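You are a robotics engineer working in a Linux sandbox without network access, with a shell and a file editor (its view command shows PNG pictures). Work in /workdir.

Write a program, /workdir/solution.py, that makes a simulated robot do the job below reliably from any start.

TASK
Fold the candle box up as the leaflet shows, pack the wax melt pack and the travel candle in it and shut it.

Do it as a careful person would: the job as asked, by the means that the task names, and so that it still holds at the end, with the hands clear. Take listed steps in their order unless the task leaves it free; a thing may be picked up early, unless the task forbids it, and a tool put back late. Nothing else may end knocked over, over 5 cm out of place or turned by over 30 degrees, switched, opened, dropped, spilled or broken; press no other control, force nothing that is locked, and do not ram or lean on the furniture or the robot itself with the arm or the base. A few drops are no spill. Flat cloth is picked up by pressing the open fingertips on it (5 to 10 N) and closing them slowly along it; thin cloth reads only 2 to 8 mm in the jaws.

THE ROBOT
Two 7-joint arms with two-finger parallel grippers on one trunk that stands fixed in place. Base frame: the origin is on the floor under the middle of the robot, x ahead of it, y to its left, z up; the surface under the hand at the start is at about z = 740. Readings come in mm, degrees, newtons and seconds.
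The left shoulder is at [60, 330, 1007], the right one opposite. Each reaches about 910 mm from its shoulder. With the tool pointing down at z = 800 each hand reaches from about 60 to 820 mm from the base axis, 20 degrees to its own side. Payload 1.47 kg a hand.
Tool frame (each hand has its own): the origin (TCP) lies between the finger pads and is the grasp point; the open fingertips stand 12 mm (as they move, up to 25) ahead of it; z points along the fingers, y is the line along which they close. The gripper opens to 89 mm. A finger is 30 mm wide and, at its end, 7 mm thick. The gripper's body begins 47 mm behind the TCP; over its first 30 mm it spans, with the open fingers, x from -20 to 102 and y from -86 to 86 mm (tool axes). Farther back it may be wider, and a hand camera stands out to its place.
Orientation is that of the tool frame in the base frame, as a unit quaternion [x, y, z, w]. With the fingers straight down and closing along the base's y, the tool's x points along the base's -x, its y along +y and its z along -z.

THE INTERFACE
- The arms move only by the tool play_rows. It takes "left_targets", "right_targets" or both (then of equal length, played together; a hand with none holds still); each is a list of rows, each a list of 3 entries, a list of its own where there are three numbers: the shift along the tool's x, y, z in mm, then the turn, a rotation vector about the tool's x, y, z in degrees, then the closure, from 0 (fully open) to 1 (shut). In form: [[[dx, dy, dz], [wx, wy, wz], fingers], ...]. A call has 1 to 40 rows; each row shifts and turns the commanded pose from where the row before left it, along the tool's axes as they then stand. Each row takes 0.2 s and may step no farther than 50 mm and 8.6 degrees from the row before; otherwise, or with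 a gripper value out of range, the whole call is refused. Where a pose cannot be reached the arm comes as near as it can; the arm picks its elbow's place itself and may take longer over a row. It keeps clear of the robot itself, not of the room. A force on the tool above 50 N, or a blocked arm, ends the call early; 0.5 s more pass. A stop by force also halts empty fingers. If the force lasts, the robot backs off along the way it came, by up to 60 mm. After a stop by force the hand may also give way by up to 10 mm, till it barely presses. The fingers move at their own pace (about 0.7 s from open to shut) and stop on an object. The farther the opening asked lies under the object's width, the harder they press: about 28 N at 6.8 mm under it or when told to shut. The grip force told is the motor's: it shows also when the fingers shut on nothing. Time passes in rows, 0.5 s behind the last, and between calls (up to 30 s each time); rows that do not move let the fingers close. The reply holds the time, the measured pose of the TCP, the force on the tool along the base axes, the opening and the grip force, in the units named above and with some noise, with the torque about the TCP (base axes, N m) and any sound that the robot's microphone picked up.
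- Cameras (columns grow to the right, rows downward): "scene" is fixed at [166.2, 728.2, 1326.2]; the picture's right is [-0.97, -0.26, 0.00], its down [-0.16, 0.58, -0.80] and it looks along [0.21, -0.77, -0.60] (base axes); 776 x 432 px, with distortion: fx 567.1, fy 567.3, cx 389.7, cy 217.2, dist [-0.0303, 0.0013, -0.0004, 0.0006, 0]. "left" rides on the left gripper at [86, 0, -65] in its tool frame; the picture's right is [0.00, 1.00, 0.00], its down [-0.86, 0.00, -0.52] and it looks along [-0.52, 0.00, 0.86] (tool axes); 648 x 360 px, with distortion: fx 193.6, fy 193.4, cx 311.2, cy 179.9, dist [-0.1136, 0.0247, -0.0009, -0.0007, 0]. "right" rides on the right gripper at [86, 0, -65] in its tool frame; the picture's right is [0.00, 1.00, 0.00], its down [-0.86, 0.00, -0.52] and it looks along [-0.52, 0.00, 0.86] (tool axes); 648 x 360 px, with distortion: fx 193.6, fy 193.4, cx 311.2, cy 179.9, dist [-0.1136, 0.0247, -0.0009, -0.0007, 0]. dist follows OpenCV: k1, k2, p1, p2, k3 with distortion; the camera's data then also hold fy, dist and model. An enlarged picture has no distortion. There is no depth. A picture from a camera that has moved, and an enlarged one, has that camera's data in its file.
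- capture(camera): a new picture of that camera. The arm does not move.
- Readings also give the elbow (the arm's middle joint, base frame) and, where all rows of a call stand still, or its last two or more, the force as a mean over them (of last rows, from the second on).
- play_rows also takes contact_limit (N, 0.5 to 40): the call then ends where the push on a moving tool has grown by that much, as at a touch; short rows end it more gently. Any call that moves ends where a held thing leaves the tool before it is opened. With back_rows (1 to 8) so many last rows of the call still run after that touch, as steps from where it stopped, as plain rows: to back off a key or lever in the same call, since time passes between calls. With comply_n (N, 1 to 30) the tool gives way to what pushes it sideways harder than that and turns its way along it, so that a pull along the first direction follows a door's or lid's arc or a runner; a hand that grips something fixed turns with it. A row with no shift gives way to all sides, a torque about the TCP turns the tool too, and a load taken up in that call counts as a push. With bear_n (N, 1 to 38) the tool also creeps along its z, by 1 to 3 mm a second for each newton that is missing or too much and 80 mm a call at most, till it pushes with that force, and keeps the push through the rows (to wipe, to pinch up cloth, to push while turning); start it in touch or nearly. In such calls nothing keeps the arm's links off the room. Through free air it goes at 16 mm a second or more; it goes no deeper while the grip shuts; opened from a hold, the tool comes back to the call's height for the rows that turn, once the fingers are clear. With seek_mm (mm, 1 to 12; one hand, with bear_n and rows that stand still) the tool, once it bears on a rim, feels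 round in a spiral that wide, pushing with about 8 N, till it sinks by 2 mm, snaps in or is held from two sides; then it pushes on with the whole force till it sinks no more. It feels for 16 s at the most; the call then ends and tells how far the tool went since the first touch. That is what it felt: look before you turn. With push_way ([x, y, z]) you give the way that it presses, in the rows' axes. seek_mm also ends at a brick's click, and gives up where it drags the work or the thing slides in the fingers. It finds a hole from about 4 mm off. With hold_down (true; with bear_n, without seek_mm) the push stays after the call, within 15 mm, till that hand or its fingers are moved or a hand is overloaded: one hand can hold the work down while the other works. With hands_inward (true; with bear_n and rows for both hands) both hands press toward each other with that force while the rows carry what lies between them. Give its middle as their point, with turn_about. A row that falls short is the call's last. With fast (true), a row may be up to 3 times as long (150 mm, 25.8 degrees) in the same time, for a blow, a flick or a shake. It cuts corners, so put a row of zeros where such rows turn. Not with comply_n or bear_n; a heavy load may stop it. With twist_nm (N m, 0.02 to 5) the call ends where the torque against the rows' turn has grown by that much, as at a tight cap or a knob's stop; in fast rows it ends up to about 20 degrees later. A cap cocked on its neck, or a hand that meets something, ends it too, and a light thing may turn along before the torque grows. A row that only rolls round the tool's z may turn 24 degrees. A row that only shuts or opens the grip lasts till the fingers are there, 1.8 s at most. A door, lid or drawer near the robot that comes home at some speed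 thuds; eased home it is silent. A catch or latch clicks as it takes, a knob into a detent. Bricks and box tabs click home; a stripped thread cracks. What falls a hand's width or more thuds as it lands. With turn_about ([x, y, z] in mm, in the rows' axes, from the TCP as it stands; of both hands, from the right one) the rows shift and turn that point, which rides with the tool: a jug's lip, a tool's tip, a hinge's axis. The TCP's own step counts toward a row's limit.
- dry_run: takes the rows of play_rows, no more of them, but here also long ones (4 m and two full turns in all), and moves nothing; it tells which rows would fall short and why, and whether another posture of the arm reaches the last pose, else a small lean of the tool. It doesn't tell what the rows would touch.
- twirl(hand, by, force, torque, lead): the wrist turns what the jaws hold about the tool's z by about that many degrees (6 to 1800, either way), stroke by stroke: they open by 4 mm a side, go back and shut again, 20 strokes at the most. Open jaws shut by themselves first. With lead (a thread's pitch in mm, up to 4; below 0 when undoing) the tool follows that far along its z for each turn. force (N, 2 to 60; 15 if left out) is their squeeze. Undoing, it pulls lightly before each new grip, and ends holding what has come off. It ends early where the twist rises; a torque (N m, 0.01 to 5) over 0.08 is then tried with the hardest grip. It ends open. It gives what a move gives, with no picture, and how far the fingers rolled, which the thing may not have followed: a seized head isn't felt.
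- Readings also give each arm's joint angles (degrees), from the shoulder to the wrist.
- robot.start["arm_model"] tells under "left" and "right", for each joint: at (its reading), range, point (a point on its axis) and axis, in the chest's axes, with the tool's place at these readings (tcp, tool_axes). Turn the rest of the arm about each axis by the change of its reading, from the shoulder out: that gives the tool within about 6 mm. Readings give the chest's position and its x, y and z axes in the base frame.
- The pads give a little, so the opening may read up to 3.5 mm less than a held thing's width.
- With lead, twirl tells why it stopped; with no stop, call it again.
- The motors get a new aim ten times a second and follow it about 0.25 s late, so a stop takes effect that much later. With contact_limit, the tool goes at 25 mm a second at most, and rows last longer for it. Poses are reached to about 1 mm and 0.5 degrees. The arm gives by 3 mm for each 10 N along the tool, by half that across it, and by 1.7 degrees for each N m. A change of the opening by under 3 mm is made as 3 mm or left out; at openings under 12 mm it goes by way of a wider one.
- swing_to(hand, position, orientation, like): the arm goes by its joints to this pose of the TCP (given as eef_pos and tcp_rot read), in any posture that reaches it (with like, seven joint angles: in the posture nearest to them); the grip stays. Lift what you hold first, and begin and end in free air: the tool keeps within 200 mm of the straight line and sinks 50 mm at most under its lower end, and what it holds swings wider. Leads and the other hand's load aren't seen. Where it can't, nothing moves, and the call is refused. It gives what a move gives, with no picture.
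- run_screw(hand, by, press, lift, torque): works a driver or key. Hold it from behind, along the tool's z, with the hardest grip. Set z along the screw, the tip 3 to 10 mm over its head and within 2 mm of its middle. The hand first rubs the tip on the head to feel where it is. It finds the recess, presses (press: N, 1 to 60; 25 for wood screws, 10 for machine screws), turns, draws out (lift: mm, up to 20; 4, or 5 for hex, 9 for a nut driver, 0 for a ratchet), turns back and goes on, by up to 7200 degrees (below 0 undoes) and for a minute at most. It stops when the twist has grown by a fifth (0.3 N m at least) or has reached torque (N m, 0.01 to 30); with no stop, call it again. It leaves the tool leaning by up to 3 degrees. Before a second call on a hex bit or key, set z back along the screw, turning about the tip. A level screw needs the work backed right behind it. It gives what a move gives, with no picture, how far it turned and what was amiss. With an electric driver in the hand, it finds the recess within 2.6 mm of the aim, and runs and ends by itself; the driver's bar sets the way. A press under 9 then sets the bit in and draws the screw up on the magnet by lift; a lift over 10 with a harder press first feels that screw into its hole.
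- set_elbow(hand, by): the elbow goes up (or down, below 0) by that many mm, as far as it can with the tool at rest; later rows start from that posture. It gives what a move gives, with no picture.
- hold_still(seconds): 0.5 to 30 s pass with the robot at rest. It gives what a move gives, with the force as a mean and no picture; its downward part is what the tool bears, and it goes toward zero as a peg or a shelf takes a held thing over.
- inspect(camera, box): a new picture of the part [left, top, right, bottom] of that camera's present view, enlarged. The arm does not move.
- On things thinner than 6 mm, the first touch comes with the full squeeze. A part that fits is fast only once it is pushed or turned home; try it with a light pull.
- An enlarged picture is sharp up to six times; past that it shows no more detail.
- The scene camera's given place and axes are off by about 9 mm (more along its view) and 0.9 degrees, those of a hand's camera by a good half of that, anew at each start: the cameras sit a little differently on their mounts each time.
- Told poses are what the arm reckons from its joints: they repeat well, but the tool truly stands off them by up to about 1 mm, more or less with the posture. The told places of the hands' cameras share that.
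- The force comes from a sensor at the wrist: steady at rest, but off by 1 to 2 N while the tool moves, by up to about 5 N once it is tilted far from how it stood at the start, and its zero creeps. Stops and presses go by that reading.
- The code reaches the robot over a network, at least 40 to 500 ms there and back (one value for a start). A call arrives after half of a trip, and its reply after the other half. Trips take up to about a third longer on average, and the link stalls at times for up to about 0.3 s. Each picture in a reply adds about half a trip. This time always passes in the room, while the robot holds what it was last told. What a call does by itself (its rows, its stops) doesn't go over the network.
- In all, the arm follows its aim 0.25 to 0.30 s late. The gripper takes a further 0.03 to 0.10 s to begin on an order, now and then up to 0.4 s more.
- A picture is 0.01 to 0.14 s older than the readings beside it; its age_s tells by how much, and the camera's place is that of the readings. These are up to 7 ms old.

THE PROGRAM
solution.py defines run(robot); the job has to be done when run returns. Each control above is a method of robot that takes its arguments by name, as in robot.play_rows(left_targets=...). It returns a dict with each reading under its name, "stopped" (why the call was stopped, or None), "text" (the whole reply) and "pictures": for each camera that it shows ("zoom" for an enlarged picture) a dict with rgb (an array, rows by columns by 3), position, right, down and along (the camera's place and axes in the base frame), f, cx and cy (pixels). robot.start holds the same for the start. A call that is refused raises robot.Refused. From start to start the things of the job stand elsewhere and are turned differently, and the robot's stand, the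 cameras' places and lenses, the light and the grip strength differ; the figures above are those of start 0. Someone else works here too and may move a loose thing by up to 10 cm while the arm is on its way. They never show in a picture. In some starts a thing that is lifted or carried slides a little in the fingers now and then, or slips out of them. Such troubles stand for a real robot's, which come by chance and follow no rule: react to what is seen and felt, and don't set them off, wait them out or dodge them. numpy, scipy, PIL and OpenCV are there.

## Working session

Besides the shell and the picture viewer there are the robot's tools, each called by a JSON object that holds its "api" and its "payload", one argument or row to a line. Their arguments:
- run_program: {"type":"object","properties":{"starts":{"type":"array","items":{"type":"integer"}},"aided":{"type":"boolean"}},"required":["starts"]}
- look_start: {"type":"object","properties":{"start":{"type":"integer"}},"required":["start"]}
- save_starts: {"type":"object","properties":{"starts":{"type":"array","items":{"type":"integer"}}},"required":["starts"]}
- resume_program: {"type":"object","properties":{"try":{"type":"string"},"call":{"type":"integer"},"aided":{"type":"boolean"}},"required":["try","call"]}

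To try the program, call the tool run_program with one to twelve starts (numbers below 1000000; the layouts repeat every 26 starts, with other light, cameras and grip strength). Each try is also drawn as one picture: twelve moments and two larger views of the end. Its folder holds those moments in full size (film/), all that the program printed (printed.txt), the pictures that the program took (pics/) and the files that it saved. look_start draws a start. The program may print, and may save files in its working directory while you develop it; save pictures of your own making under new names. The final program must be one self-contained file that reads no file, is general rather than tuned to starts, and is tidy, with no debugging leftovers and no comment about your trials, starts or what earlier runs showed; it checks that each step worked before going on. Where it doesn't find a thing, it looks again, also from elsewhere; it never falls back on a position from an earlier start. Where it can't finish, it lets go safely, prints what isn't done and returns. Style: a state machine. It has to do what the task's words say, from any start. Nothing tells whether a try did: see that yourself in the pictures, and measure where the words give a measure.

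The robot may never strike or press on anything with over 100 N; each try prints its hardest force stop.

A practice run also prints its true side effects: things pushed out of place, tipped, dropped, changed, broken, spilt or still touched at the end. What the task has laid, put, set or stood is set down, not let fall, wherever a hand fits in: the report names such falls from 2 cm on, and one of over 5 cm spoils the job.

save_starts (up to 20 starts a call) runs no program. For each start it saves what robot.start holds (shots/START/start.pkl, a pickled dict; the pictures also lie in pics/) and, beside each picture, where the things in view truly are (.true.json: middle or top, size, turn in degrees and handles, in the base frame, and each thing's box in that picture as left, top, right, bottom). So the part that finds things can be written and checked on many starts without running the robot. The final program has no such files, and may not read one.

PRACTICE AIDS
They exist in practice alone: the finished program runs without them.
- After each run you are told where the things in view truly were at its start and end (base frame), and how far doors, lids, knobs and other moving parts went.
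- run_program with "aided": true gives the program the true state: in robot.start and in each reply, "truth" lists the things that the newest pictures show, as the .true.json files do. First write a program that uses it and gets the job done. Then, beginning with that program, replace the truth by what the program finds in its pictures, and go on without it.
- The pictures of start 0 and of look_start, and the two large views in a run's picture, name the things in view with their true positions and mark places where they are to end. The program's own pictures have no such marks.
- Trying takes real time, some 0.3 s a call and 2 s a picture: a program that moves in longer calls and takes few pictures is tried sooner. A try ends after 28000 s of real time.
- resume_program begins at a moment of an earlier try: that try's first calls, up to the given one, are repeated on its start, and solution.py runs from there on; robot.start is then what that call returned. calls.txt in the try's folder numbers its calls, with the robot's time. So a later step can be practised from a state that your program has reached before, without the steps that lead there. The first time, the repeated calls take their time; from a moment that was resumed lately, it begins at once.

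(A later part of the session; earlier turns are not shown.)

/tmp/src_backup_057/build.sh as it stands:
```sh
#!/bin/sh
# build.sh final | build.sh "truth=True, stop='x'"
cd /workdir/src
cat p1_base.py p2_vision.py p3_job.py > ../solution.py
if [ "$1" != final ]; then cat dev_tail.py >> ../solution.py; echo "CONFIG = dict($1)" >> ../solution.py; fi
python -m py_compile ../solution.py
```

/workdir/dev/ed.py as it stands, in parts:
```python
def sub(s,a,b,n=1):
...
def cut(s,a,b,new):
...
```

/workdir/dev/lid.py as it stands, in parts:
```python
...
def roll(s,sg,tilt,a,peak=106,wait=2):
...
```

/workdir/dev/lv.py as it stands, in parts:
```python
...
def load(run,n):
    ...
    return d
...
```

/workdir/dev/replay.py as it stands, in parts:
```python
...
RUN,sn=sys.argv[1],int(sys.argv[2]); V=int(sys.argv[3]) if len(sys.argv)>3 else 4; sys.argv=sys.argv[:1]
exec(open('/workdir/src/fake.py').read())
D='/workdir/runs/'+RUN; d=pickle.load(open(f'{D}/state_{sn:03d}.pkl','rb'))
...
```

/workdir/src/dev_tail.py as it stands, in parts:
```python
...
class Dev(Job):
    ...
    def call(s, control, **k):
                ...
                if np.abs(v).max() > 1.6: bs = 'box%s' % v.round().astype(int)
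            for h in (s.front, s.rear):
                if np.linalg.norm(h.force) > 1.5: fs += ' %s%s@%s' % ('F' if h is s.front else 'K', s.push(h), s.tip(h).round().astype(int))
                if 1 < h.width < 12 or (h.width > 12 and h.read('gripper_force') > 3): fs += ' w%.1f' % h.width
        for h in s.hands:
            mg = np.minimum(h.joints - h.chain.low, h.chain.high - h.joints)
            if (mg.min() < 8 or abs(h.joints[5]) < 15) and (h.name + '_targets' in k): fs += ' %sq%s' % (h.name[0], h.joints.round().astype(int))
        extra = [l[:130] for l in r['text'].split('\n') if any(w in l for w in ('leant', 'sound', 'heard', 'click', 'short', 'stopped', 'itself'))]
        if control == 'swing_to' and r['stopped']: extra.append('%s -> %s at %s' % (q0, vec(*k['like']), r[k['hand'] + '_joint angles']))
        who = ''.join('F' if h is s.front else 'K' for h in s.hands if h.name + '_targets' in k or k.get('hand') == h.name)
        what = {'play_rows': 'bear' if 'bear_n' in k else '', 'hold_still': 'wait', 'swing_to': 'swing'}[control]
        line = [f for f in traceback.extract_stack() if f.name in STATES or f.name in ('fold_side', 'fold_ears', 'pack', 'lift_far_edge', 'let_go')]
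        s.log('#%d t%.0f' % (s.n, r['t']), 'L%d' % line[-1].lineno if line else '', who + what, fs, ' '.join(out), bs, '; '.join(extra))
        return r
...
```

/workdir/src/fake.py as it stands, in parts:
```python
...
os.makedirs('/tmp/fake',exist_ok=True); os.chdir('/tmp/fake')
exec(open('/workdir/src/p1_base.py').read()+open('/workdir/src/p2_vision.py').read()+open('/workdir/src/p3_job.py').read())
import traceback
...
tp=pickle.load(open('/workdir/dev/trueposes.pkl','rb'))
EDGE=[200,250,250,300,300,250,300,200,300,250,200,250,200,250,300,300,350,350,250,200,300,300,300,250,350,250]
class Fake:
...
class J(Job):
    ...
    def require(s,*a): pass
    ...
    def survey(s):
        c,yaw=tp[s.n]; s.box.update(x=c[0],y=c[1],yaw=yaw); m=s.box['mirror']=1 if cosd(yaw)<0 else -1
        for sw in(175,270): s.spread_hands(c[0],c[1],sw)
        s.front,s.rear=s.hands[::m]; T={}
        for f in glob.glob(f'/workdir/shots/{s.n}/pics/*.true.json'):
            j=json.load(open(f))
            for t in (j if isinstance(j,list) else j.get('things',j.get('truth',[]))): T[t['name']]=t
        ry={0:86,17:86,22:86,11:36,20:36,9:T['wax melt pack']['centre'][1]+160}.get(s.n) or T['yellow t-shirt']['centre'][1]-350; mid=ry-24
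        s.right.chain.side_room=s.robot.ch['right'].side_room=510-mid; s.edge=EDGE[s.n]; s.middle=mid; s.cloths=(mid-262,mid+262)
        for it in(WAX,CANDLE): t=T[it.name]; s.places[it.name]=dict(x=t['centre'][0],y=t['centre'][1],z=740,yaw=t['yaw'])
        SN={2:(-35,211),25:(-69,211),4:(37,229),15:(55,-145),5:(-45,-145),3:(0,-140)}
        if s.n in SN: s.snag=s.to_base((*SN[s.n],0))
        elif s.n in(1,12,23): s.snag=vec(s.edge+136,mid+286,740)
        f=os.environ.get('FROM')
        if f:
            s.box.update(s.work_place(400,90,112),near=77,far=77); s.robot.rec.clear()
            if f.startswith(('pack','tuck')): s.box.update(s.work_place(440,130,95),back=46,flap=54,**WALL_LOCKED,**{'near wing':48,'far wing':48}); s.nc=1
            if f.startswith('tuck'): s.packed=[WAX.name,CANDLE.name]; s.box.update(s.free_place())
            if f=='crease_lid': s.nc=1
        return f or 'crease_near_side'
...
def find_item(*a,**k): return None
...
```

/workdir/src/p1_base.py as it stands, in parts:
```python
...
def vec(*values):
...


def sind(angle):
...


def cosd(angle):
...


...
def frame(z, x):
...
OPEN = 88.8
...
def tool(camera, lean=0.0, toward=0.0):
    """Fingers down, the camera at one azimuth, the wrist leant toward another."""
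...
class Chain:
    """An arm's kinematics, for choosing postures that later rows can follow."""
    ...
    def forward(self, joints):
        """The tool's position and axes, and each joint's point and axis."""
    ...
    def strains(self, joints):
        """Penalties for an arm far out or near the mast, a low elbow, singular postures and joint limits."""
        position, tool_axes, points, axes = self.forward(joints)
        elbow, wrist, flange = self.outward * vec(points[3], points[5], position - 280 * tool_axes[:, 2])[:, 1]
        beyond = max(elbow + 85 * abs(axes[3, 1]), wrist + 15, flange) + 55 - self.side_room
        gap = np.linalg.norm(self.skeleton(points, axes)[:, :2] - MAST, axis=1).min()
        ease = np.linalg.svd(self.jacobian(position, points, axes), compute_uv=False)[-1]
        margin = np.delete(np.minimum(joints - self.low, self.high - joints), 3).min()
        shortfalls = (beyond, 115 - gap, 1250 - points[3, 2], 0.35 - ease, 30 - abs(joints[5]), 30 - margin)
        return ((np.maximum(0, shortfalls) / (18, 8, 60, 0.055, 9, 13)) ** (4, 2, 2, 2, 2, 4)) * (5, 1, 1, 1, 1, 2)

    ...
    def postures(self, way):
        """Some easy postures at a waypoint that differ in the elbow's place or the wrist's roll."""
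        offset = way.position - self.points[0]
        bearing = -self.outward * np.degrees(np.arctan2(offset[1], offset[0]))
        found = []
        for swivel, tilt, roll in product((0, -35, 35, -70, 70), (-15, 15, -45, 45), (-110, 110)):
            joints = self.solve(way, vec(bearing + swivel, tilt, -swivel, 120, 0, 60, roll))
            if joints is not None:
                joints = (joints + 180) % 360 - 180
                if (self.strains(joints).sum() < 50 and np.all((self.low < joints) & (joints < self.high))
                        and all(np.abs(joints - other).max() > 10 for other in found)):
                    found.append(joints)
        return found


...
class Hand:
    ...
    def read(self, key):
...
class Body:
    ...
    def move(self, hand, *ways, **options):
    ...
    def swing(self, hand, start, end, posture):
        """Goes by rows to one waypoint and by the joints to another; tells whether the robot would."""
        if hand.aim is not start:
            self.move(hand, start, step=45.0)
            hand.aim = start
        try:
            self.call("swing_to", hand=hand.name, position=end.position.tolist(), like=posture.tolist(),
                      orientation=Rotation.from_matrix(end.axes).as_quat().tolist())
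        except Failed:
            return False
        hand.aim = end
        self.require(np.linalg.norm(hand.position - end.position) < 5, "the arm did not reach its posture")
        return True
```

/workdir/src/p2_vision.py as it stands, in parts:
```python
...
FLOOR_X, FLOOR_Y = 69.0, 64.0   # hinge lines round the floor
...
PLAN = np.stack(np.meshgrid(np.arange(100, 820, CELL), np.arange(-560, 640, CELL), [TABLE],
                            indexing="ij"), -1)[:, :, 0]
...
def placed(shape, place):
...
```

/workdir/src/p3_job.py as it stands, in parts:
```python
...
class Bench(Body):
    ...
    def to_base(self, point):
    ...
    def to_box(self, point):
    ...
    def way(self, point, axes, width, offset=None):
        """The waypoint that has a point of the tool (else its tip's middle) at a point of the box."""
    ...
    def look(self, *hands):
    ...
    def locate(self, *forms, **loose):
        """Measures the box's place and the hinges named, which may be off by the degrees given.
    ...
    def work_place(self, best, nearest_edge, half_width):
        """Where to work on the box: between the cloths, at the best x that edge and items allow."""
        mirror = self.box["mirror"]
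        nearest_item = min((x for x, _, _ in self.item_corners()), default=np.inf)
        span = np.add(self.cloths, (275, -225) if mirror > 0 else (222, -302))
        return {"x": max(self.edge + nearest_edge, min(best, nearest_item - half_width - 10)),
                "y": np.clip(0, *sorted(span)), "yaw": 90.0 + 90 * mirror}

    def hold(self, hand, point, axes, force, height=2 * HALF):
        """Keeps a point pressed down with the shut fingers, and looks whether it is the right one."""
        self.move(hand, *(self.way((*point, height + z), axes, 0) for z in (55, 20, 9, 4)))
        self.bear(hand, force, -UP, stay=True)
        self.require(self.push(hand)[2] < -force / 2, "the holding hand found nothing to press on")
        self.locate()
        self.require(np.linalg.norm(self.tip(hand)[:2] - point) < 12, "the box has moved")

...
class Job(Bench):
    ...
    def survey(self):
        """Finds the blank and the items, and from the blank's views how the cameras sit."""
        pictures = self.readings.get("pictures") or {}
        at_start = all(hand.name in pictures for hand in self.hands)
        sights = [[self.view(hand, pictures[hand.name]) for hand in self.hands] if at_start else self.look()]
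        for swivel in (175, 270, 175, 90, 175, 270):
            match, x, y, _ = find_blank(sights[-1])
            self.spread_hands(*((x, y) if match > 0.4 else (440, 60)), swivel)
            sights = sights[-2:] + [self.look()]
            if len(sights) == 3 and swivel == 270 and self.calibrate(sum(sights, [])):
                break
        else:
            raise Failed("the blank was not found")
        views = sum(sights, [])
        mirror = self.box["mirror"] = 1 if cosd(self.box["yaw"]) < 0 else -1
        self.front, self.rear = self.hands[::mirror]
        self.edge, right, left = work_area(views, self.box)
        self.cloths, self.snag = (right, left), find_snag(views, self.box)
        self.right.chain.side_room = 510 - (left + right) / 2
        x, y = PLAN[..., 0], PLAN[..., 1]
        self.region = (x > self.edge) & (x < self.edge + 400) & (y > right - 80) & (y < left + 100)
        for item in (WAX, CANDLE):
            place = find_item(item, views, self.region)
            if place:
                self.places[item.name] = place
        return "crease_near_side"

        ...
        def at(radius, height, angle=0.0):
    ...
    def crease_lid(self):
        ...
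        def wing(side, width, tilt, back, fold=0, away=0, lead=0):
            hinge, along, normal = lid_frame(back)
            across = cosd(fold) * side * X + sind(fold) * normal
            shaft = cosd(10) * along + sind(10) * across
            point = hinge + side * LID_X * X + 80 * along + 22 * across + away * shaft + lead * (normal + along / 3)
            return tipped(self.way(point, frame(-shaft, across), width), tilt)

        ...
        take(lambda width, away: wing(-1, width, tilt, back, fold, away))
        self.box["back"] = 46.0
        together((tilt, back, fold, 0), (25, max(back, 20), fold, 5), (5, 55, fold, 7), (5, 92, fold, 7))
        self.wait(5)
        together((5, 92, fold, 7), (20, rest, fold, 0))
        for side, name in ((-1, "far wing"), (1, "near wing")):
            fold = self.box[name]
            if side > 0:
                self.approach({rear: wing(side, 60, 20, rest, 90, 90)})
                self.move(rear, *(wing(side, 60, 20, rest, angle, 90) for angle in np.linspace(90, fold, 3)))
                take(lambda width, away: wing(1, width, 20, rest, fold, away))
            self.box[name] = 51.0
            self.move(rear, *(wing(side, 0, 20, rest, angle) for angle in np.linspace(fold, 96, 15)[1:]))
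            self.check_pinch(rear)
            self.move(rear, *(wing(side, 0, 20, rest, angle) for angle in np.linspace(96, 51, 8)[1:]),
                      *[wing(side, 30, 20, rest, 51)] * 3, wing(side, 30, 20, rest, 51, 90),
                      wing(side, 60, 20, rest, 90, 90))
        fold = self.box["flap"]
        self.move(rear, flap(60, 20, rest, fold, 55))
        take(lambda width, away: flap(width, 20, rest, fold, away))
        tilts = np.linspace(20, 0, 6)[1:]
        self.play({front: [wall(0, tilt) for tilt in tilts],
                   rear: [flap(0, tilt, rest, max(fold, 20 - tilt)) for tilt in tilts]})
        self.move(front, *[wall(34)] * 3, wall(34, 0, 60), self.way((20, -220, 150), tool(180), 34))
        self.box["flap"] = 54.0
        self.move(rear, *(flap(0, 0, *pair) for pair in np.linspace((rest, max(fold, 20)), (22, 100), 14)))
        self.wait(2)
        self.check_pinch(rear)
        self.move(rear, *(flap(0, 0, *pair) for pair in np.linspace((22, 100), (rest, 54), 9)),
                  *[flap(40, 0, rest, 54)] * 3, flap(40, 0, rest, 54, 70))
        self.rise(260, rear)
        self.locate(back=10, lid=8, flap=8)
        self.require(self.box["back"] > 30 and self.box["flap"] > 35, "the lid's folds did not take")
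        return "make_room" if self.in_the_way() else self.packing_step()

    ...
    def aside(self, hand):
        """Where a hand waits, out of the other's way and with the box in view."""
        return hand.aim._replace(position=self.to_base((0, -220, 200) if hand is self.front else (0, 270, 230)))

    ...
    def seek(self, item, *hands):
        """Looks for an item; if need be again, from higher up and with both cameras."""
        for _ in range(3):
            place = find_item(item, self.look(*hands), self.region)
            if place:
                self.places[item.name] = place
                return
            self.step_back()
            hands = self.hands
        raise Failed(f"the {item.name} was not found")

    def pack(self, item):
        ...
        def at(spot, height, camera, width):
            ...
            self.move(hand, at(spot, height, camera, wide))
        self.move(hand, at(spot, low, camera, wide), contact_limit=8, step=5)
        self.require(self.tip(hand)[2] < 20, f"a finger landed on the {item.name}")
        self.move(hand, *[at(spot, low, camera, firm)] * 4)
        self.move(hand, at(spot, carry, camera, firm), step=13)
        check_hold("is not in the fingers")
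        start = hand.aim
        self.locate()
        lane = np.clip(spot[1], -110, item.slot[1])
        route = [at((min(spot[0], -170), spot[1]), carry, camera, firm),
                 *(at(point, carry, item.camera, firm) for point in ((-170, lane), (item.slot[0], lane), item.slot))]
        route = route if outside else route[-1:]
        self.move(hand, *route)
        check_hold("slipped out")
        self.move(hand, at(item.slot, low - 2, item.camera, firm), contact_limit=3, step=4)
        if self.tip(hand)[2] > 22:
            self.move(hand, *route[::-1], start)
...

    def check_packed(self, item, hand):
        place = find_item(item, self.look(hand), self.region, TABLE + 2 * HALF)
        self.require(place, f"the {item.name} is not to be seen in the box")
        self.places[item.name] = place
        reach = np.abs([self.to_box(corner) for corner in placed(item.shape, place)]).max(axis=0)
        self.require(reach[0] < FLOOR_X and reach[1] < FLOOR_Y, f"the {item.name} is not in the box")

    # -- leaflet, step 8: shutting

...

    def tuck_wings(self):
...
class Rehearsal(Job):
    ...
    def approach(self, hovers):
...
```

```bash
cd /workdir; cat > /tmp/e1.py <<'E'
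exec(open('/workdir/dev/ed.py').read())
p='/workdir/src/p1_base.py'; s=open(p).read()
s=sub(s,'''                if (self.strains(joints).sum() < 50 and np.all((self.low < joints) & (joints < self.high))
                        and all(np.abs(joints - other).max() > 10 for other in found)):''',
'''                if (self.strains(joints).sum() < 50 and np.all((self.low < joints) & (joints < self.high))
                        and abs(joints[1]) > 8 and all(np.abs(joints - other).max() > 10 for other in found)):''')
s=sub(s,'''"""Some easy postures at a waypoint that differ in the elbow's place or the wrist's roll."""''',
'''"""Some easy postures at a waypoint that differ in the elbow's place or the wrist's roll.

        None has the upper arm upright, as a swing may then end with the shoulder turned any way.
        """''')
s=sub(s,'''self.require(np.linalg.norm(hand.position - end.position) < 5, "the arm did not reach its posture")''',
'''self.require(np.linalg.norm(hand.position - end.position) < 5 and np.abs(hand.joints - posture).max() < 40,
                     "the arm did not reach its posture")''')
s=sub(s,"/ (18, 8, 60, 0.055, 9, 13))","/ (17, 8, 60, 0.055, 9, 13))")
open(p,'w').write(s)

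p='/workdir/src/p3_job.py'; s=open(p).read()
s=cut(s,'        span = np.add(self.cloths','    def hold(','''        least, most = np.add(self.cloths, (325, -225) if mirror > 0 else (222, -302))
        return {"x": max(self.edge + nearest_edge, min(best, nearest_item - half_width - 10)),
                "y": min(max(0, least), most), "yaw": 90.0 + 90 * mirror}

''')
s=sub(s,"side_room = 510 - (left","side_room = 506 - (left")
s=sub(s,'''            shaft = cosd(10) * along + sind(10) * across
''','''            slant = 10 if side < 0 else 2
            shaft = cosd(slant) * along + sind(slant) * across
''')
s=sub(s,"frame(-shaft, across), width), tilt)","frame(-shaft, -side * across), width), tilt)")
s=sub(s,'''                self.approach({rear: wing(side, 60, 20, rest, 90, 90)})
                self.move(rear, *(wing(side, 60, 20, rest, angle, 90) for angle in np.linspace(90, fold, 3)))
''','''                self.approach({rear: wing(side, 60, 20, rest, fold, 90)})
''')
s=sub(s,'''*[wing(side, 30, 20, rest, 51)] * 3, wing(side, 30, 20, rest, 51, 90),
                      wing(side, 60, 20, rest, 90, 90))''','''*[wing(side, 30, 20, rest, 51)] * 3, wing(side, 30, 20, rest, 51, 90))''')
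s=sub(s,'''        self.locate(back=10, lid=8, flap=8)
        self.require(self.box["back"] > 30 and self.box["flap"] > 35, "the lid's folds did not take")''',
'''        self.locate(back=10, lid=8)
        self.require(self.box["back"] > 30, "the back wall's fold did not take")''')
s=sub(s,'''return hand.aim._replace(position=self.to_base((0, -220, 200) if hand is self.front else (0, 270, 230)))''',
'''return self.way((0, -220, 180) if hand is self.front else (0, 260, 220), tool(180), OPEN)''')
s=cut(s,'''        """Looks for an item; if need be''','''            if place:''','''        """Looks for an item near where it was; if need be all over, from higher up and with both cameras."""
        last = self.places.get(item.name)
        near = last is None or np.hypot(PLAN[..., 0] - last["x"], PLAN[..., 1] - last["y"]) < 140
        for region in (self.region & near, self.region, self.region):
            place = find_item(item, self.look(*hands), region)
''')
s=cut(s,'''        reach = np.abs([self.to_box(corner)''','''    # -- leaflet, step 8''','''        reach = np.abs([self.to_box(corner) for corner in placed(item.shape, place)]).max(axis=0)
        self.require(reach[0] < FLOOR_X + 4 and reach[1] < FLOOR_Y + 4, f"the {item.name} is not in the box")

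''')
open(p,'w').write(s)

p='/workdir/src/dev_tail.py'; s=open(p).read()
s=sub(s,"""        if control == 'swing_to' and r['stopped']: extra""","""        h = s.right
        if control != 'hold_still' and ('right_targets' in k or k.get('hand') == 'right'):
            _, _, P, A = h.chain.forward(h.joints); m = -P[3, 1] + 85 * abs(A[3, 1]) + 55 - h.chain.side_room
            if m > 15 or any('leant' in e for e in extra): extra.append('WALL+%.0f %s' % (m, h.joints.round()))
        if control == 'swing_to' and (r['stopped'] or np.abs(vec(*k['like']) - r[k['hand'] + '_joint angles']).max() > 12): extra""")
open(p,'w').write(s)
p='/workdir/src/fake.py'; s=open(p).read()
s=sub(s,"EDGE=[200,250,250,300,300,250,300,200,300,250,200,250,200,250,","EDGE=[200,250,250,300,300,250,300,200,300,250,250,250,200,200,")
s=sub(s,"s.cloths=(mid-262,mid+262)","s.cloths=(mid-278,mid+272)"); s=sub(s,"side_room=510-mid","side_room=509-mid")
open(p,'w').write(s)
E
python /tmp/e1.py; cat dev/allfake.sh dev/rep.py; time sh dev/allfake.sh 2>&1 | tail -70
```

```text
cd /workdir; export OMP_NUM_THREADS=1; python src/fake.py 0 1 2 3 4 5 6 7 8 9 10 11 12 > /tmp/f1.txt 2>&1 & python src/fake.py 13 14 15 16 17 18 19 20 21 22 23 24 25 > /tmp/f2.txt 2>&1; wait; cat /tmp/f1.txt /tmp/f2.txt | grep -v "folded, packed" | head -20; python dev/rep.py | cut -c1-${1:-200}
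"report on fake records: worst cases per state"
import sys,pickle,glob; sys.path.insert(0,'/workdir/dev')
exec(open('/workdir/src/p1_base.py').read())
from clear import *
from multiprocessing import Pool
np.set_printoptions(precision=0,suppress=True,linewidth=200)
def one(n):
    d=pickle.load(open(f'/tmp/fake/rec{n}.pkl','rb')); st=pickle.load(open(f'/workdir/shots/{n}/start.pkl','rb')); ch=[Chain(st,h) for h in('left','right')]; out={}
    def put(*k,v,x): out[k]=min(out.get(k,(1e9,)),(round(float(v)),n,x))
    last=[None,None]; S=[None,None]
    for i,(state,line,ql,qr,wl,wr) in enumerate(d['rec']):
        if i%2 and i+1<len(d['rec']) and d['rec'][i+1][1]==line: continue
        for k,(q,w) in enumerate(((ql,wl),(qr,wr))):
            if last[k] is not None and np.array_equal(last[k],q): continue
            last[k]=q; S[k]=spheres(ch[k],q,w); m=np.minimum(q-ch[k].low,ch[k].high-q)
            if line>0: put(state,'lim',v=m.min(),x=f'{"LR"[k]}{m.argmin()+1}:{line}'); put(state,'j6',v=abs(q[5]),x=f'{"LR"[k]}:{line}')
            put(state,'mast',v=np.linalg.norm(ch[k].balls(q)[:10,:2]-MAST,axis=1).min(),x=f'{"LR"[k]}:{line}')
            if k: pp,RR,P,A=ch[1].forward(q); put(state,'wall',v=551-d['middle']-(max(-P[3,1]+85*abs(A[3,1]),-P[5,1]+15,-(pp-280*RR[:,2])[1])+55),x=f':{line}')
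        g=gap(*S); put(state,'gap' if line>0 else 'swinggap',v=g[0],x=f'{g[1]}-{g[2]}:{line}')
    return out,d
if __name__=='__main__':
    ns=[int(a) for a in sys.argv[1:]] or range(26); R=Pool(2).map(one,ns); T={}
    for out,d in R:
        for k,v in out.items(): T.setdefault(k,[]).append(v)
    LIM=dict(mast=88,lim=14,j6=12,wall=22,gap=15,swinggap=5)
    for k,v in T.items():
        v=sorted(v); b=[x for x in v if x[0]<LIM[k[1]]]
        if b: print(k[0],k[1],len(b),' '.join('%d#%d(%s)'%x for x in b[:6]))
    for n,(o,d) in zip(ns,R):
        if d['bad']: print('UNREACHABLE',n,sorted(set(d['bad'])))
    print('t',np.mean([d['t'] for o,d in R]),'swings',np.mean([len(d['sw']) for o,d in R]))
room 0 0 -40 0
room 1 0 -20 20
room 2 1 -20 0
room 7 0 -40 0
room 9 0 -20 0
room 10 0 -20 20
room 13 0 -20 0
room 18 0 -20 0
room 20 1 -20 0
room 23 0 -20 0
survey wall 5 12#4(:-815) 13#11(:-815) 17#5(:-815) 17#21(:-815) 20#20(:-815)
crease_near_side gap 3 -5#13(body-cam:264) 3#17(fore-wrist:264) 6#16(body-cam:264)
fold_near_side lim 3 5#24(L7:398) 12#22(L4:401) 13#8(L4:398)
fold_near_side j6 7 0#20(R:402) 0#21(L:402) 1#10(R:405) 1#22(L:398) 2#5(R:405) 7#11(R:401)
fold_near_side mast 5 67#25(R:402) 68#0(R:402) 83#6(L:401) 83#7(R:402) 84#19(R:402)
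crease_far_side lim 4 -1#24(L1:349) 8#20(R4:349) 13#1(R7:349) 13#21(R1:351)
crease_far_side j6 1 5#22(L:349)
crease_far_side mast 1 76#9(L:354)
crease_far_side gap 1 5#22(wrist-wrist:349)
crease_far_side wall 1 9#25(:349)
fold_far_side lim 1 9#24(L1:398)
fold_far_side mast 1 87#0(R:400)
fold_front_ears lim 5 7#0(L4:435) 11#7(L4:435) 11#13(L4:435) 12#12(L4:435) 13#1(L4:435)
fold_front_wall lim 6 10#8(R4:507) 12#6(R4:507) 12#17(R7:509) 13#0(L4:489) 13#3(R4:507) 13#9(R4:507)
fold_front_wall j6 19 0#3(R:509) 0#4(L:514) 0#6(R:509) 0#16(R:509) 1#8(R:514) 1#9(R:509)
fold_front_wall mast 7 68#23(R:509) 77#5(R:509) 78#11(R:509) 81#2(L:509) 82#19(R:473) 82#21(R:509)
fold_front_wall gap 2 9#10(wrist-body:514) 12#0(wrist-body:514)
check_front_wall gap 21 4#10(plug-knuckle:521) 4#11(plug-knuckle:521) 4#14(plug-knuckle:521) 4#17(plug-knuckle:521) 4#22(plug-knuckle:521) 4#24(plug-knuckle:521)
crease_lid j6 2 8#15(L:570) 8#21(L:570)
crease_lid wall 3 16#7(:572) 17#13(:572) 19#12(:572)
make_room lim 1 12#0(L4:651)
tuck_wings lim 10 8#22(L4:772) 9#14(L4:765) 10#0(L4:772) 10#1(L4:772) 10#7(L4:772) 10#10(L4:772)
tuck_wings j6 3 3#3(L:771) 3#6(L:769) 3#8(L:769)
tuck_wings mast 16 77#9(L:769) 80#23(L:769) 81#4(R:769) 81#20(R:769) 85#15(L:769) 85#21(L:769)
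free_blank lim 2 13#5(L7:320) 13#25(R4:331)
UNREACHABLE 17 [('pack_wax', 714, 'right')]
UNREACHABLE 24 [('pack_wax', 714, 'right')]
t 652.3615384615392 swings 11.0
real	7m51.875s
user	14m40.376s
sys	0m4.311s
```

```bash
cd /workdir; sed -n '714p;264p;349p;402p;509p' src/p3_job.py; python - <<'E'
import pickle,numpy as np
np.set_printoptions(precision=0,suppress=True,linewidth=200)
exec(open('/workdir/src/p1_base.py').read())
for n in (17,):
    d=pickle.load(open(f'/tmp/fake/rec{n}.pkl','rb')); st=pickle.load(open(f'/workdir/shots/{n}/start.pkl','rb')); ch=Chain(st,'right')
    for w,l,ql,qr,_,_ in [r for r in d['rec'] if r[0]=='pack_wax' and r[1]>710][::2][:16]: print(l,qr,ch.forward(qr)[0],ch.strains(qr))
E
```

```text
        self.approach({holder: self.way((88, y, 110), holding, 0), hand: self.way((-85, y, 110), axes, 70)})
        self.approach({hand: wall(100, 30), holder: self.way((-70, 110 * end, 130), tool(90 * end, 10, 180), 0)})
        self.move(hand, *map(under, np.linspace(12, 133, 28)), step=5)
        self.move(rear, *(self.way((50, FRONT_MIDDLE - 3, z), pressing, 0) for z in (85, 65, 52)))
        self.move(hand, *route)
714 [ 12.  50.  17.  69. -15.  63. -32.] [678. -72. 819.] [0. 0. 2. 4. 0. 0.]
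714 [ 17.  55.  19.  61. -17.  67. -36.] [669. -13. 819.] [0. 0. 4. 7. 0. 0.]
714 [ 23.  63.  20.  47. -19.  73. -42.] [659.  45. 819.] [ 0.  0.  6. 15.  0.  0.]
714 [ 28.  70.  20.  33. -19.  79. -46.] [655.  75. 819.] [ 0.  0. 10. 28.  0.  0.]
714 [ 27.  56.  23.  61. -20.  67. -42.] [592. 104. 819.] [0. 0. 4. 7. 0. 0.]
714 [ 25.  45.  24.  80. -20.  59. -37.] [533. 104. 819.] [0. 0. 1. 1. 0. 0.]
714 [ 25.  41.  25.  87. -20.  56. -34.] [504. 104. 819.] [0. 0. 1. 0. 0. 0.]
716 [ 25.  42.  25.  88. -20.  55. -34.] [504. 104. 811.] [0. 0. 1. 0. 0. 0.]
716 [ 25.  42.  25.  88. -20.  54. -34.] [504. 104. 803.] [0. 0. 1. 0. 0. 0.]
716 [ 25.  43.  24.  88. -21.  53. -34.] [504. 104. 796.] [0. 0. 1. 0. 0. 0.]
716 [ 26.  44.  24.  88. -21.  53. -33.] [504. 104. 788.] [0. 0. 1. 0. 0. 0.]
716 [ 26.  45.  24.  88. -21.  52. -33.] [504. 104. 780.] [0. 0. 1. 0. 0. 0.]
716 [ 26.  45.  24.  88. -21.  51. -33.] [504. 104. 773.] [0. 0. 1. 0. 0. 0.]
720 [ 26.  46.  23.  88. -22.  51. -33.] [504. 104. 769.] [0. 0. 1. 0. 0. 0.]
720 [ 26.  46.  23.  88. -22.  51. -33.] [504. 104. 769.] [0. 0. 1. 0. 0. 0.]
721 [ 25.  43.  25.  88. -20.  54. -34.] [504. 104. 801.] [0. 0. 1. 0. 0. 0.]
```

```bash
cd /workdir; cat > /tmp/e1.py <<'E'
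exec(open('/workdir/dev/ed.py').read())
p='/workdir/src/p3_job.py'; s=open(p).read()
s=cut(s,'        lane = np.clip(spot[1]','        self.move(hand, *route)','''        route = [at(item.slot, carry, item.camera, firm)]
        if spot[1] > 50:
            route[:0] = [at((min(spot[0], -165), spot[1]), carry, camera, firm),
                         *(at(point, carry, item.camera, firm) for point in ((-155, 50), (-110, item.slot[1])))]
''')
open(p,'w').write(s)
E
python /tmp/e1.py; sh src/build.sh "truth=False, tries=2"; FROM=pack_wax STOP=tuck_wings python src/fake.py 17 24 20 && python dev/rep.py 17 24 20
```

```text
The box is folded, packed and shut.
The box is folded, packed and shut.
room 20 1 -20 0
The box is folded, packed and shut.
t 86.46666666666668 swings 1.3333333333333333
```

{"api": "run_program", "payload": {
  "starts": [28,29,30,31,41,51,44,45,47,49,35,32],
  "aided": true
}}

```text
start 28: the program ran to its end; ended at 660 s after 367 calls; force stops 0; side effects: class tee was pushed out of place; picture: runs/065_start28/film.png
truly, at the start (base frame, mm): candle box middle [404.0, 38.0, 742.0], turned 15.0 degrees; wax melt pack middle [552.0, -231.0, 752.0], turned 91.0 degrees; candle box inside top [404.0, 40.0, 743.0], turned 15.0 degrees; travel candle middle [553.0, 74.0, 754.0], turned -53.0 degrees; towel middle [419.0, -361.0, 759.0], its own corners [[326.0, -364.0, 741.0], [409.0, -405.0, 741.0], [543.0, -382.0, 741.0], [490.0, -356.0, 772.0]], 20% lying open; candle box inner wall middle [438.0, -87.0, 742.0], turned to 0.0 degrees (shut 90.0, open 0.0); candle box wall top middle [432.0, -65.0, 742.0], turned to 0.0 degrees (shut 90.0, open 0.0); candle box back wall middle [382.0, 119.0, 742.0], turned to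 0.4 degrees (shut 90.0, open 0.0); candle box left front ear middle [341.0, -67.0, 742.0], turned to 0.1 degrees (shut 90.0, open 0.0); candle box front wall middle [426.0, -43.0, 742.0], turned to 0.1 degrees (shut 90.0, open 0.0); candle box lid middle [362.0, 195.0, 743.0], turned to 0.2 degrees (shut 90.0, open 0.0); candle box left back ear middle [297.0, 96.0, 742.0], turned to -0.0 degrees (shut 90.0, open 0.0); candle box right back ear middle [468.0, 141.0, 742.0], turned to -0.0 degrees (shut 90.0, open 0.0); candle box left lid wing middle [285.0, 177.0, 743.0], turned to -0.0 degrees (shut 90.0, open 0.0); candle box left side middle [319.0, 15.0, 742.0], turned to -0.0 degrees (shut 90.0, open 0.0); candle box right lid wing middle [437.0, 218.0, 743.0], turned to -0.0 degrees (shut 90.0, open 0.0)
truly, at the end (base frame, mm): candle box middle [403.0, -62.0, 755.0], turned 0.0 degrees; wax melt pack middle [553.0, -229.0, 752.0], turned 91.0 degrees; candle box inside top [403.0, -60.0, 756.0], turned 0.0 degrees; travel candle middle [553.0, 74.0, 754.0], turned -53.0 degrees; candle box wall top middle [403.0, -112.0, 808.0], turned to 74.0 degrees (shut 90.0, open 0.0); candle box front wall middle [403.0, -120.0, 788.0], turned to 89.5 degrees (shut 90.0, open 0.0); candle box inner wall middle [403.0, -113.0, 789.0], turned to 104.6 degrees (shut 90.0, open 0.0); candle box right side middle [472.0, -57.0, 775.0], turned to 88.4 degrees (shut 90.0, open 0.0); towel middle [419.0, -361.0, 759.0], its own corners [[326.0, -364.0, 741.0], [409.0, -405.0, 741.0], [543.0, -382.0, 741.0], [490.0, -356.0, 772.0]], 20% lying open; box leaflet middle [733.0, -75.0, 873.0], turned -92.0 degrees; pink tray middle [680.0, -423.0, 754.0], turned -90.0 degrees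; candle box right back ear middle [450.0, 5.0, 761.0], turned to 83.7 degrees (shut 90.0, open 0.0); candle box left side middle [333.0, -58.0, 775.0], turned to 89.0 degrees (shut 90.0, open 0.0); candle box back wall middle [403.0, 18.0, 751.0], turned to 41.2 degrees (shut 90.0, open 0.0); candle box left back ear middle [355.0, 4.0, 761.0], turned to 84.3 degrees (shut 90.0, open 0.0); candle box right lid wing middle [477.0, 85.0, 799.0], turned to 46.8 degrees (shut 90.0, open 0.0)
truly, parts that move: candle box inner wall turns from 90 (shut) to 0 (open) degrees: 0 at the start, 0 to 120.9 on the way, 104.6 at the end; candle box wall top turns from 90 (shut) to 0 (open) degrees: 0 at the start, -0.1 to 83 on the way, 74 at the end; candle box back wall turns from 90 (shut) to 0 (open) degrees: 0.4 at the start, -7.8 to 90.7 on the way, 41.2 at the end; candle box left front ear turns from 90 (shut) to 0 (open) degrees: 0.1 at the start, -0.1 to 142.7 on the way, 89.5 at the end; candle box front wall turns from 90 (shut) to 0 (open) degrees: 0.1 at the start, -0.4 to 91.5 on the way, 89.5 at the end; candle box lid turns from 90 (shut) to 0 (open) degrees: 0.2 at the start, -7.6 to 8.1 on the way, -0 at the end; candle box left back ear turns from 90 (shut) to 0 (open) degrees: -0 at the start, -4.7 to 142.1 on the way, 84.3 at the end; candle box right back ear turns from 90 (shut) to 0 (open) degrees: -0 at the start, -1.4 to 141.7 on the way, 83.7 at the end
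free_blank: the cloth did not come off the blank.
crease_lid: the left hand's fingers are 0.0 mm apart, not 2.6.
pack_wax: the box was not to be made out.
pack_wax: the box was not to be made out.
Not done: pack wax and the steps after it.

start 29: the program ran to its end; ended at 709 s after 333 calls; force stops 0; side effects: none; picture: runs/065_start29/film.png
truly, at the start (base frame, mm): candle box middle [426.0, 49.0, 742.0], turned 174.0 degrees; wax melt pack middle [608.0, -228.0, 752.0], turned -159.0 degrees; candle box inside top [426.0, 48.0, 744.0], turned 174.0 degrees; travel candle middle [607.0, 34.0, 754.0], turned -85.0 degrees; yellow t-shirt middle [440.0, 286.0, 768.0], its own corners (two of the hem, then the upper outer ends) [[377.0, 304.0, 742.0], [406.0, 217.0, 742.0], [437.0, 189.0, 741.0], [396.0, 368.0, 741.0]], the middle of its top edge [540.0, 265.0, 742.0], 21% lying open; candle box inner wall middle [439.0, 178.0, 744.0], turned to 0.0 degrees (shut 90.0, open 0.0); candle box wall top middle [437.0, 156.0, 743.0], turned to 0.0 degrees (shut 90.0, open 0.0); candle box front wall middle [435.0, 133.0, 743.0], turned to 0.3 degrees (shut 90.0, open 0.0); candle box right front ear middle [347.0, 143.0, 743.0], turned to -0.0 degrees (shut 90.0, open 0.0); candle box left front ear middle [523.0, 125.0, 743.0], turned to -0.0 degrees (shut 90.0, open 0.0); candle box lid flap middle [403.0, -186.0, 742.0], turned to -0.0 degrees (shut 90.0, open 0.0); candle box right side middle [338.0, 58.0, 742.0], turned to -0.0 degrees (shut 90.0, open 0.0); candle box left side middle [515.0, 41.0, 742.0], turned to -0.0 degrees (shut 90.0, open 0.0); candle box left lid wing middle [489.0, -122.0, 742.0], turned to -0.0 degrees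 (shut 90.0, open 0.0); candle box lid middle [410.0, -112.0, 742.0], turned to 0.3 degrees (shut 90.0, open 0.0); candle box back wall middle [418.0, -34.0, 742.0], turned to 0.2 degrees (shut 90.0, open 0.0)
truly, at the end (base frame, mm): candle box inside top [443.0, -31.0, 743.0], turned -179.0 degrees; candle box wall top middle [442.0, 32.0, 781.0], turned to 80.3 degrees (shut 90.0, open 0.0); candle box lid flap middle [442.0, 24.0, 763.0], turned to 85.2 degrees (shut 90.0, open 0.0); candle box inner wall middle [442.0, 28.0, 762.0], turned to 98.5 degrees (shut 90.0, open 0.0); candle box lid middle [443.0, -36.0, 779.0], turned to 94.2 degrees (shut 90.0, open 0.0); candle box front wall middle [442.0, 35.0, 761.0], turned to 89.3 degrees (shut 90.0, open 0.0); candle box right lid wing middle [378.0, -35.0, 765.0], turned to 87.0 degrees (shut 90.0, open 0.0); candle box right side middle [374.0, -30.0, 761.0], turned to 89.2 degrees (shut 90.0, open 0.0); candle box left lid wing middle [508.0, -32.0, 765.0], turned to 86.9 degrees (shut 90.0, open 0.0); candle box left side middle [512.0, -27.0, 761.0], turned to 89.2 degrees (shut 90.0, open 0.0); candle box back wall middle [445.0, -94.0, 761.0], turned to 86.8 degrees (shut 90.0, open 0.0); candle box left back ear middle [491.0, -89.0, 761.0], turned to 89.4 degrees (shut 90.0, open 0.0); yellow t-shirt middle [443.0, 291.0, 767.0], its own corners (two of the hem, then the upper outer ends) [[375.0, 301.0, 742.0], [433.0, 223.0, 742.0], [452.0, 187.0, 747.0], [396.0, 368.0, 741.0]], the middle of its top edge [542.0, 265.0, 742.0], 20% lying open; box leaflet middle [795.0, -103.0, 873.0], turned -90.0 degrees; towel middle [469.0, -411.0, 759.0], its own corners [[376.0, -414.0, 741.0], [459.0,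 -455.0, 741.0], [593.0, -432.0, 741.0], [540.0, -406.0, 772.0]], 20% lying open; folded yellow t-shirt middle [720.0, 278.0, 771.0], turned -89.0 degrees
truly, parts that move: candle box inner wall turns from 90 (shut) to 0 (open) degrees: 0 at the start, -0.1 to 122 on the way, 98.5 at the end; candle box wall top turns from 90 (shut) to 0 (open) degrees: 0 at the start, -0.1 to 84 on the way, 80.3 at the end; candle box front wall turns from 90 (shut) to 0 (open) degrees: 0.3 at the start, -1 to 91.7 on the way, 89.3 at the end; candle box right front ear turns from 90 (shut) to 0 (open) degrees: -0 at the start, -0.7 to 142.6 on the way, 89.5 at the end; candle box left front ear turns from 90 (shut) to 0 (open) degrees: -0 at the start, -0.2 to 142 on the way, 89.5 at the end; candle box lid flap turns from 90 (shut) to 0 (open) degrees: -0 at the start, -0.2 to 109.1 on the way, 85.2 at the end; candle box right side turns from 90 (shut) to 0 (open) degrees: -0 at the start, -0.1 to 124.8 on the way, 89.2 at the end; candle box left side turns from 90 (shut) to 0 (open) degrees: -0 at the start, -0 to 128.2 on the way, 89.2 at the end
The box is folded, packed and shut.

start 30: the program ran to its end; ended at 228 s after 134 calls; force stops 0; side effects: none; picture: runs/065_start30/film.png
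truly, at the start (base frame, mm): candle box middle [486.0, 121.0, 742.0], turned -2.0 degrees; wax melt pack middle [605.0, -100.0, 752.0], turned 6.0 degrees; candle box inside top [486.0, 123.0, 743.0], turned -2.0 degrees; travel candle middle [623.0, 176.0, 754.0], turned -58.0 degrees; towel middle [469.0, -261.0, 759.0], its own corners [[376.0, -264.0, 741.0], [459.0, -305.0, 741.0], [593.0, -282.0, 741.0], [540.0, -256.0, 772.0]], 20% lying open; candle box inner wall middle [481.0, -8.0, 742.0], turned to 0.0 degrees (shut 90.0, open 0.0); candle box wall top middle [482.0, 15.0, 742.0], turned to 0.0 degrees (shut 90.0, open 0.0); candle box left lid wing middle [412.0, 288.0, 743.0], turned to 0.0 degrees (shut 90.0, open 0.0); candle box front wall middle [483.0, 37.0, 742.0], turned to 0.1 degrees (shut 90.0, open 0.0); candle box left front ear middle [394.0, 39.0, 742.0], turned to 0.0 degrees (shut 90.0, open 0.0); candle box left back ear middle [400.0, 207.0, 742.0], turned to -0.0 degrees (shut 90.0, open 0.0); candle box lid middle [491.0, 283.0, 743.0], turned to 0.2 degrees (shut 90.0, open 0.0); yellow t-shirt middle [440.0, 436.0, 768.0], its own corners (two of the hem, then the upper outer ends) [[377.0, 454.0, 742.0], [406.0, 367.0, 742.0], [435.0, 340.0, 741.0], [396.0, 518.0, 741.0]], the middle of its top edge [540.0, 415.0, 742.0], 20% lying open; candle box back wall middle [488.0, 205.0, 742.0], turned to 0.4 degrees (shut 90.0, open 0.0); candle box right front ear middle [571.0, 33.0, 742.0], turned to 0.0 degrees (shut 90.0, open 0.0); candle box lid flap middle [493.0, 357.0, 744.0], turned to -0.0 degrees (shut 90.0, open 0.0)
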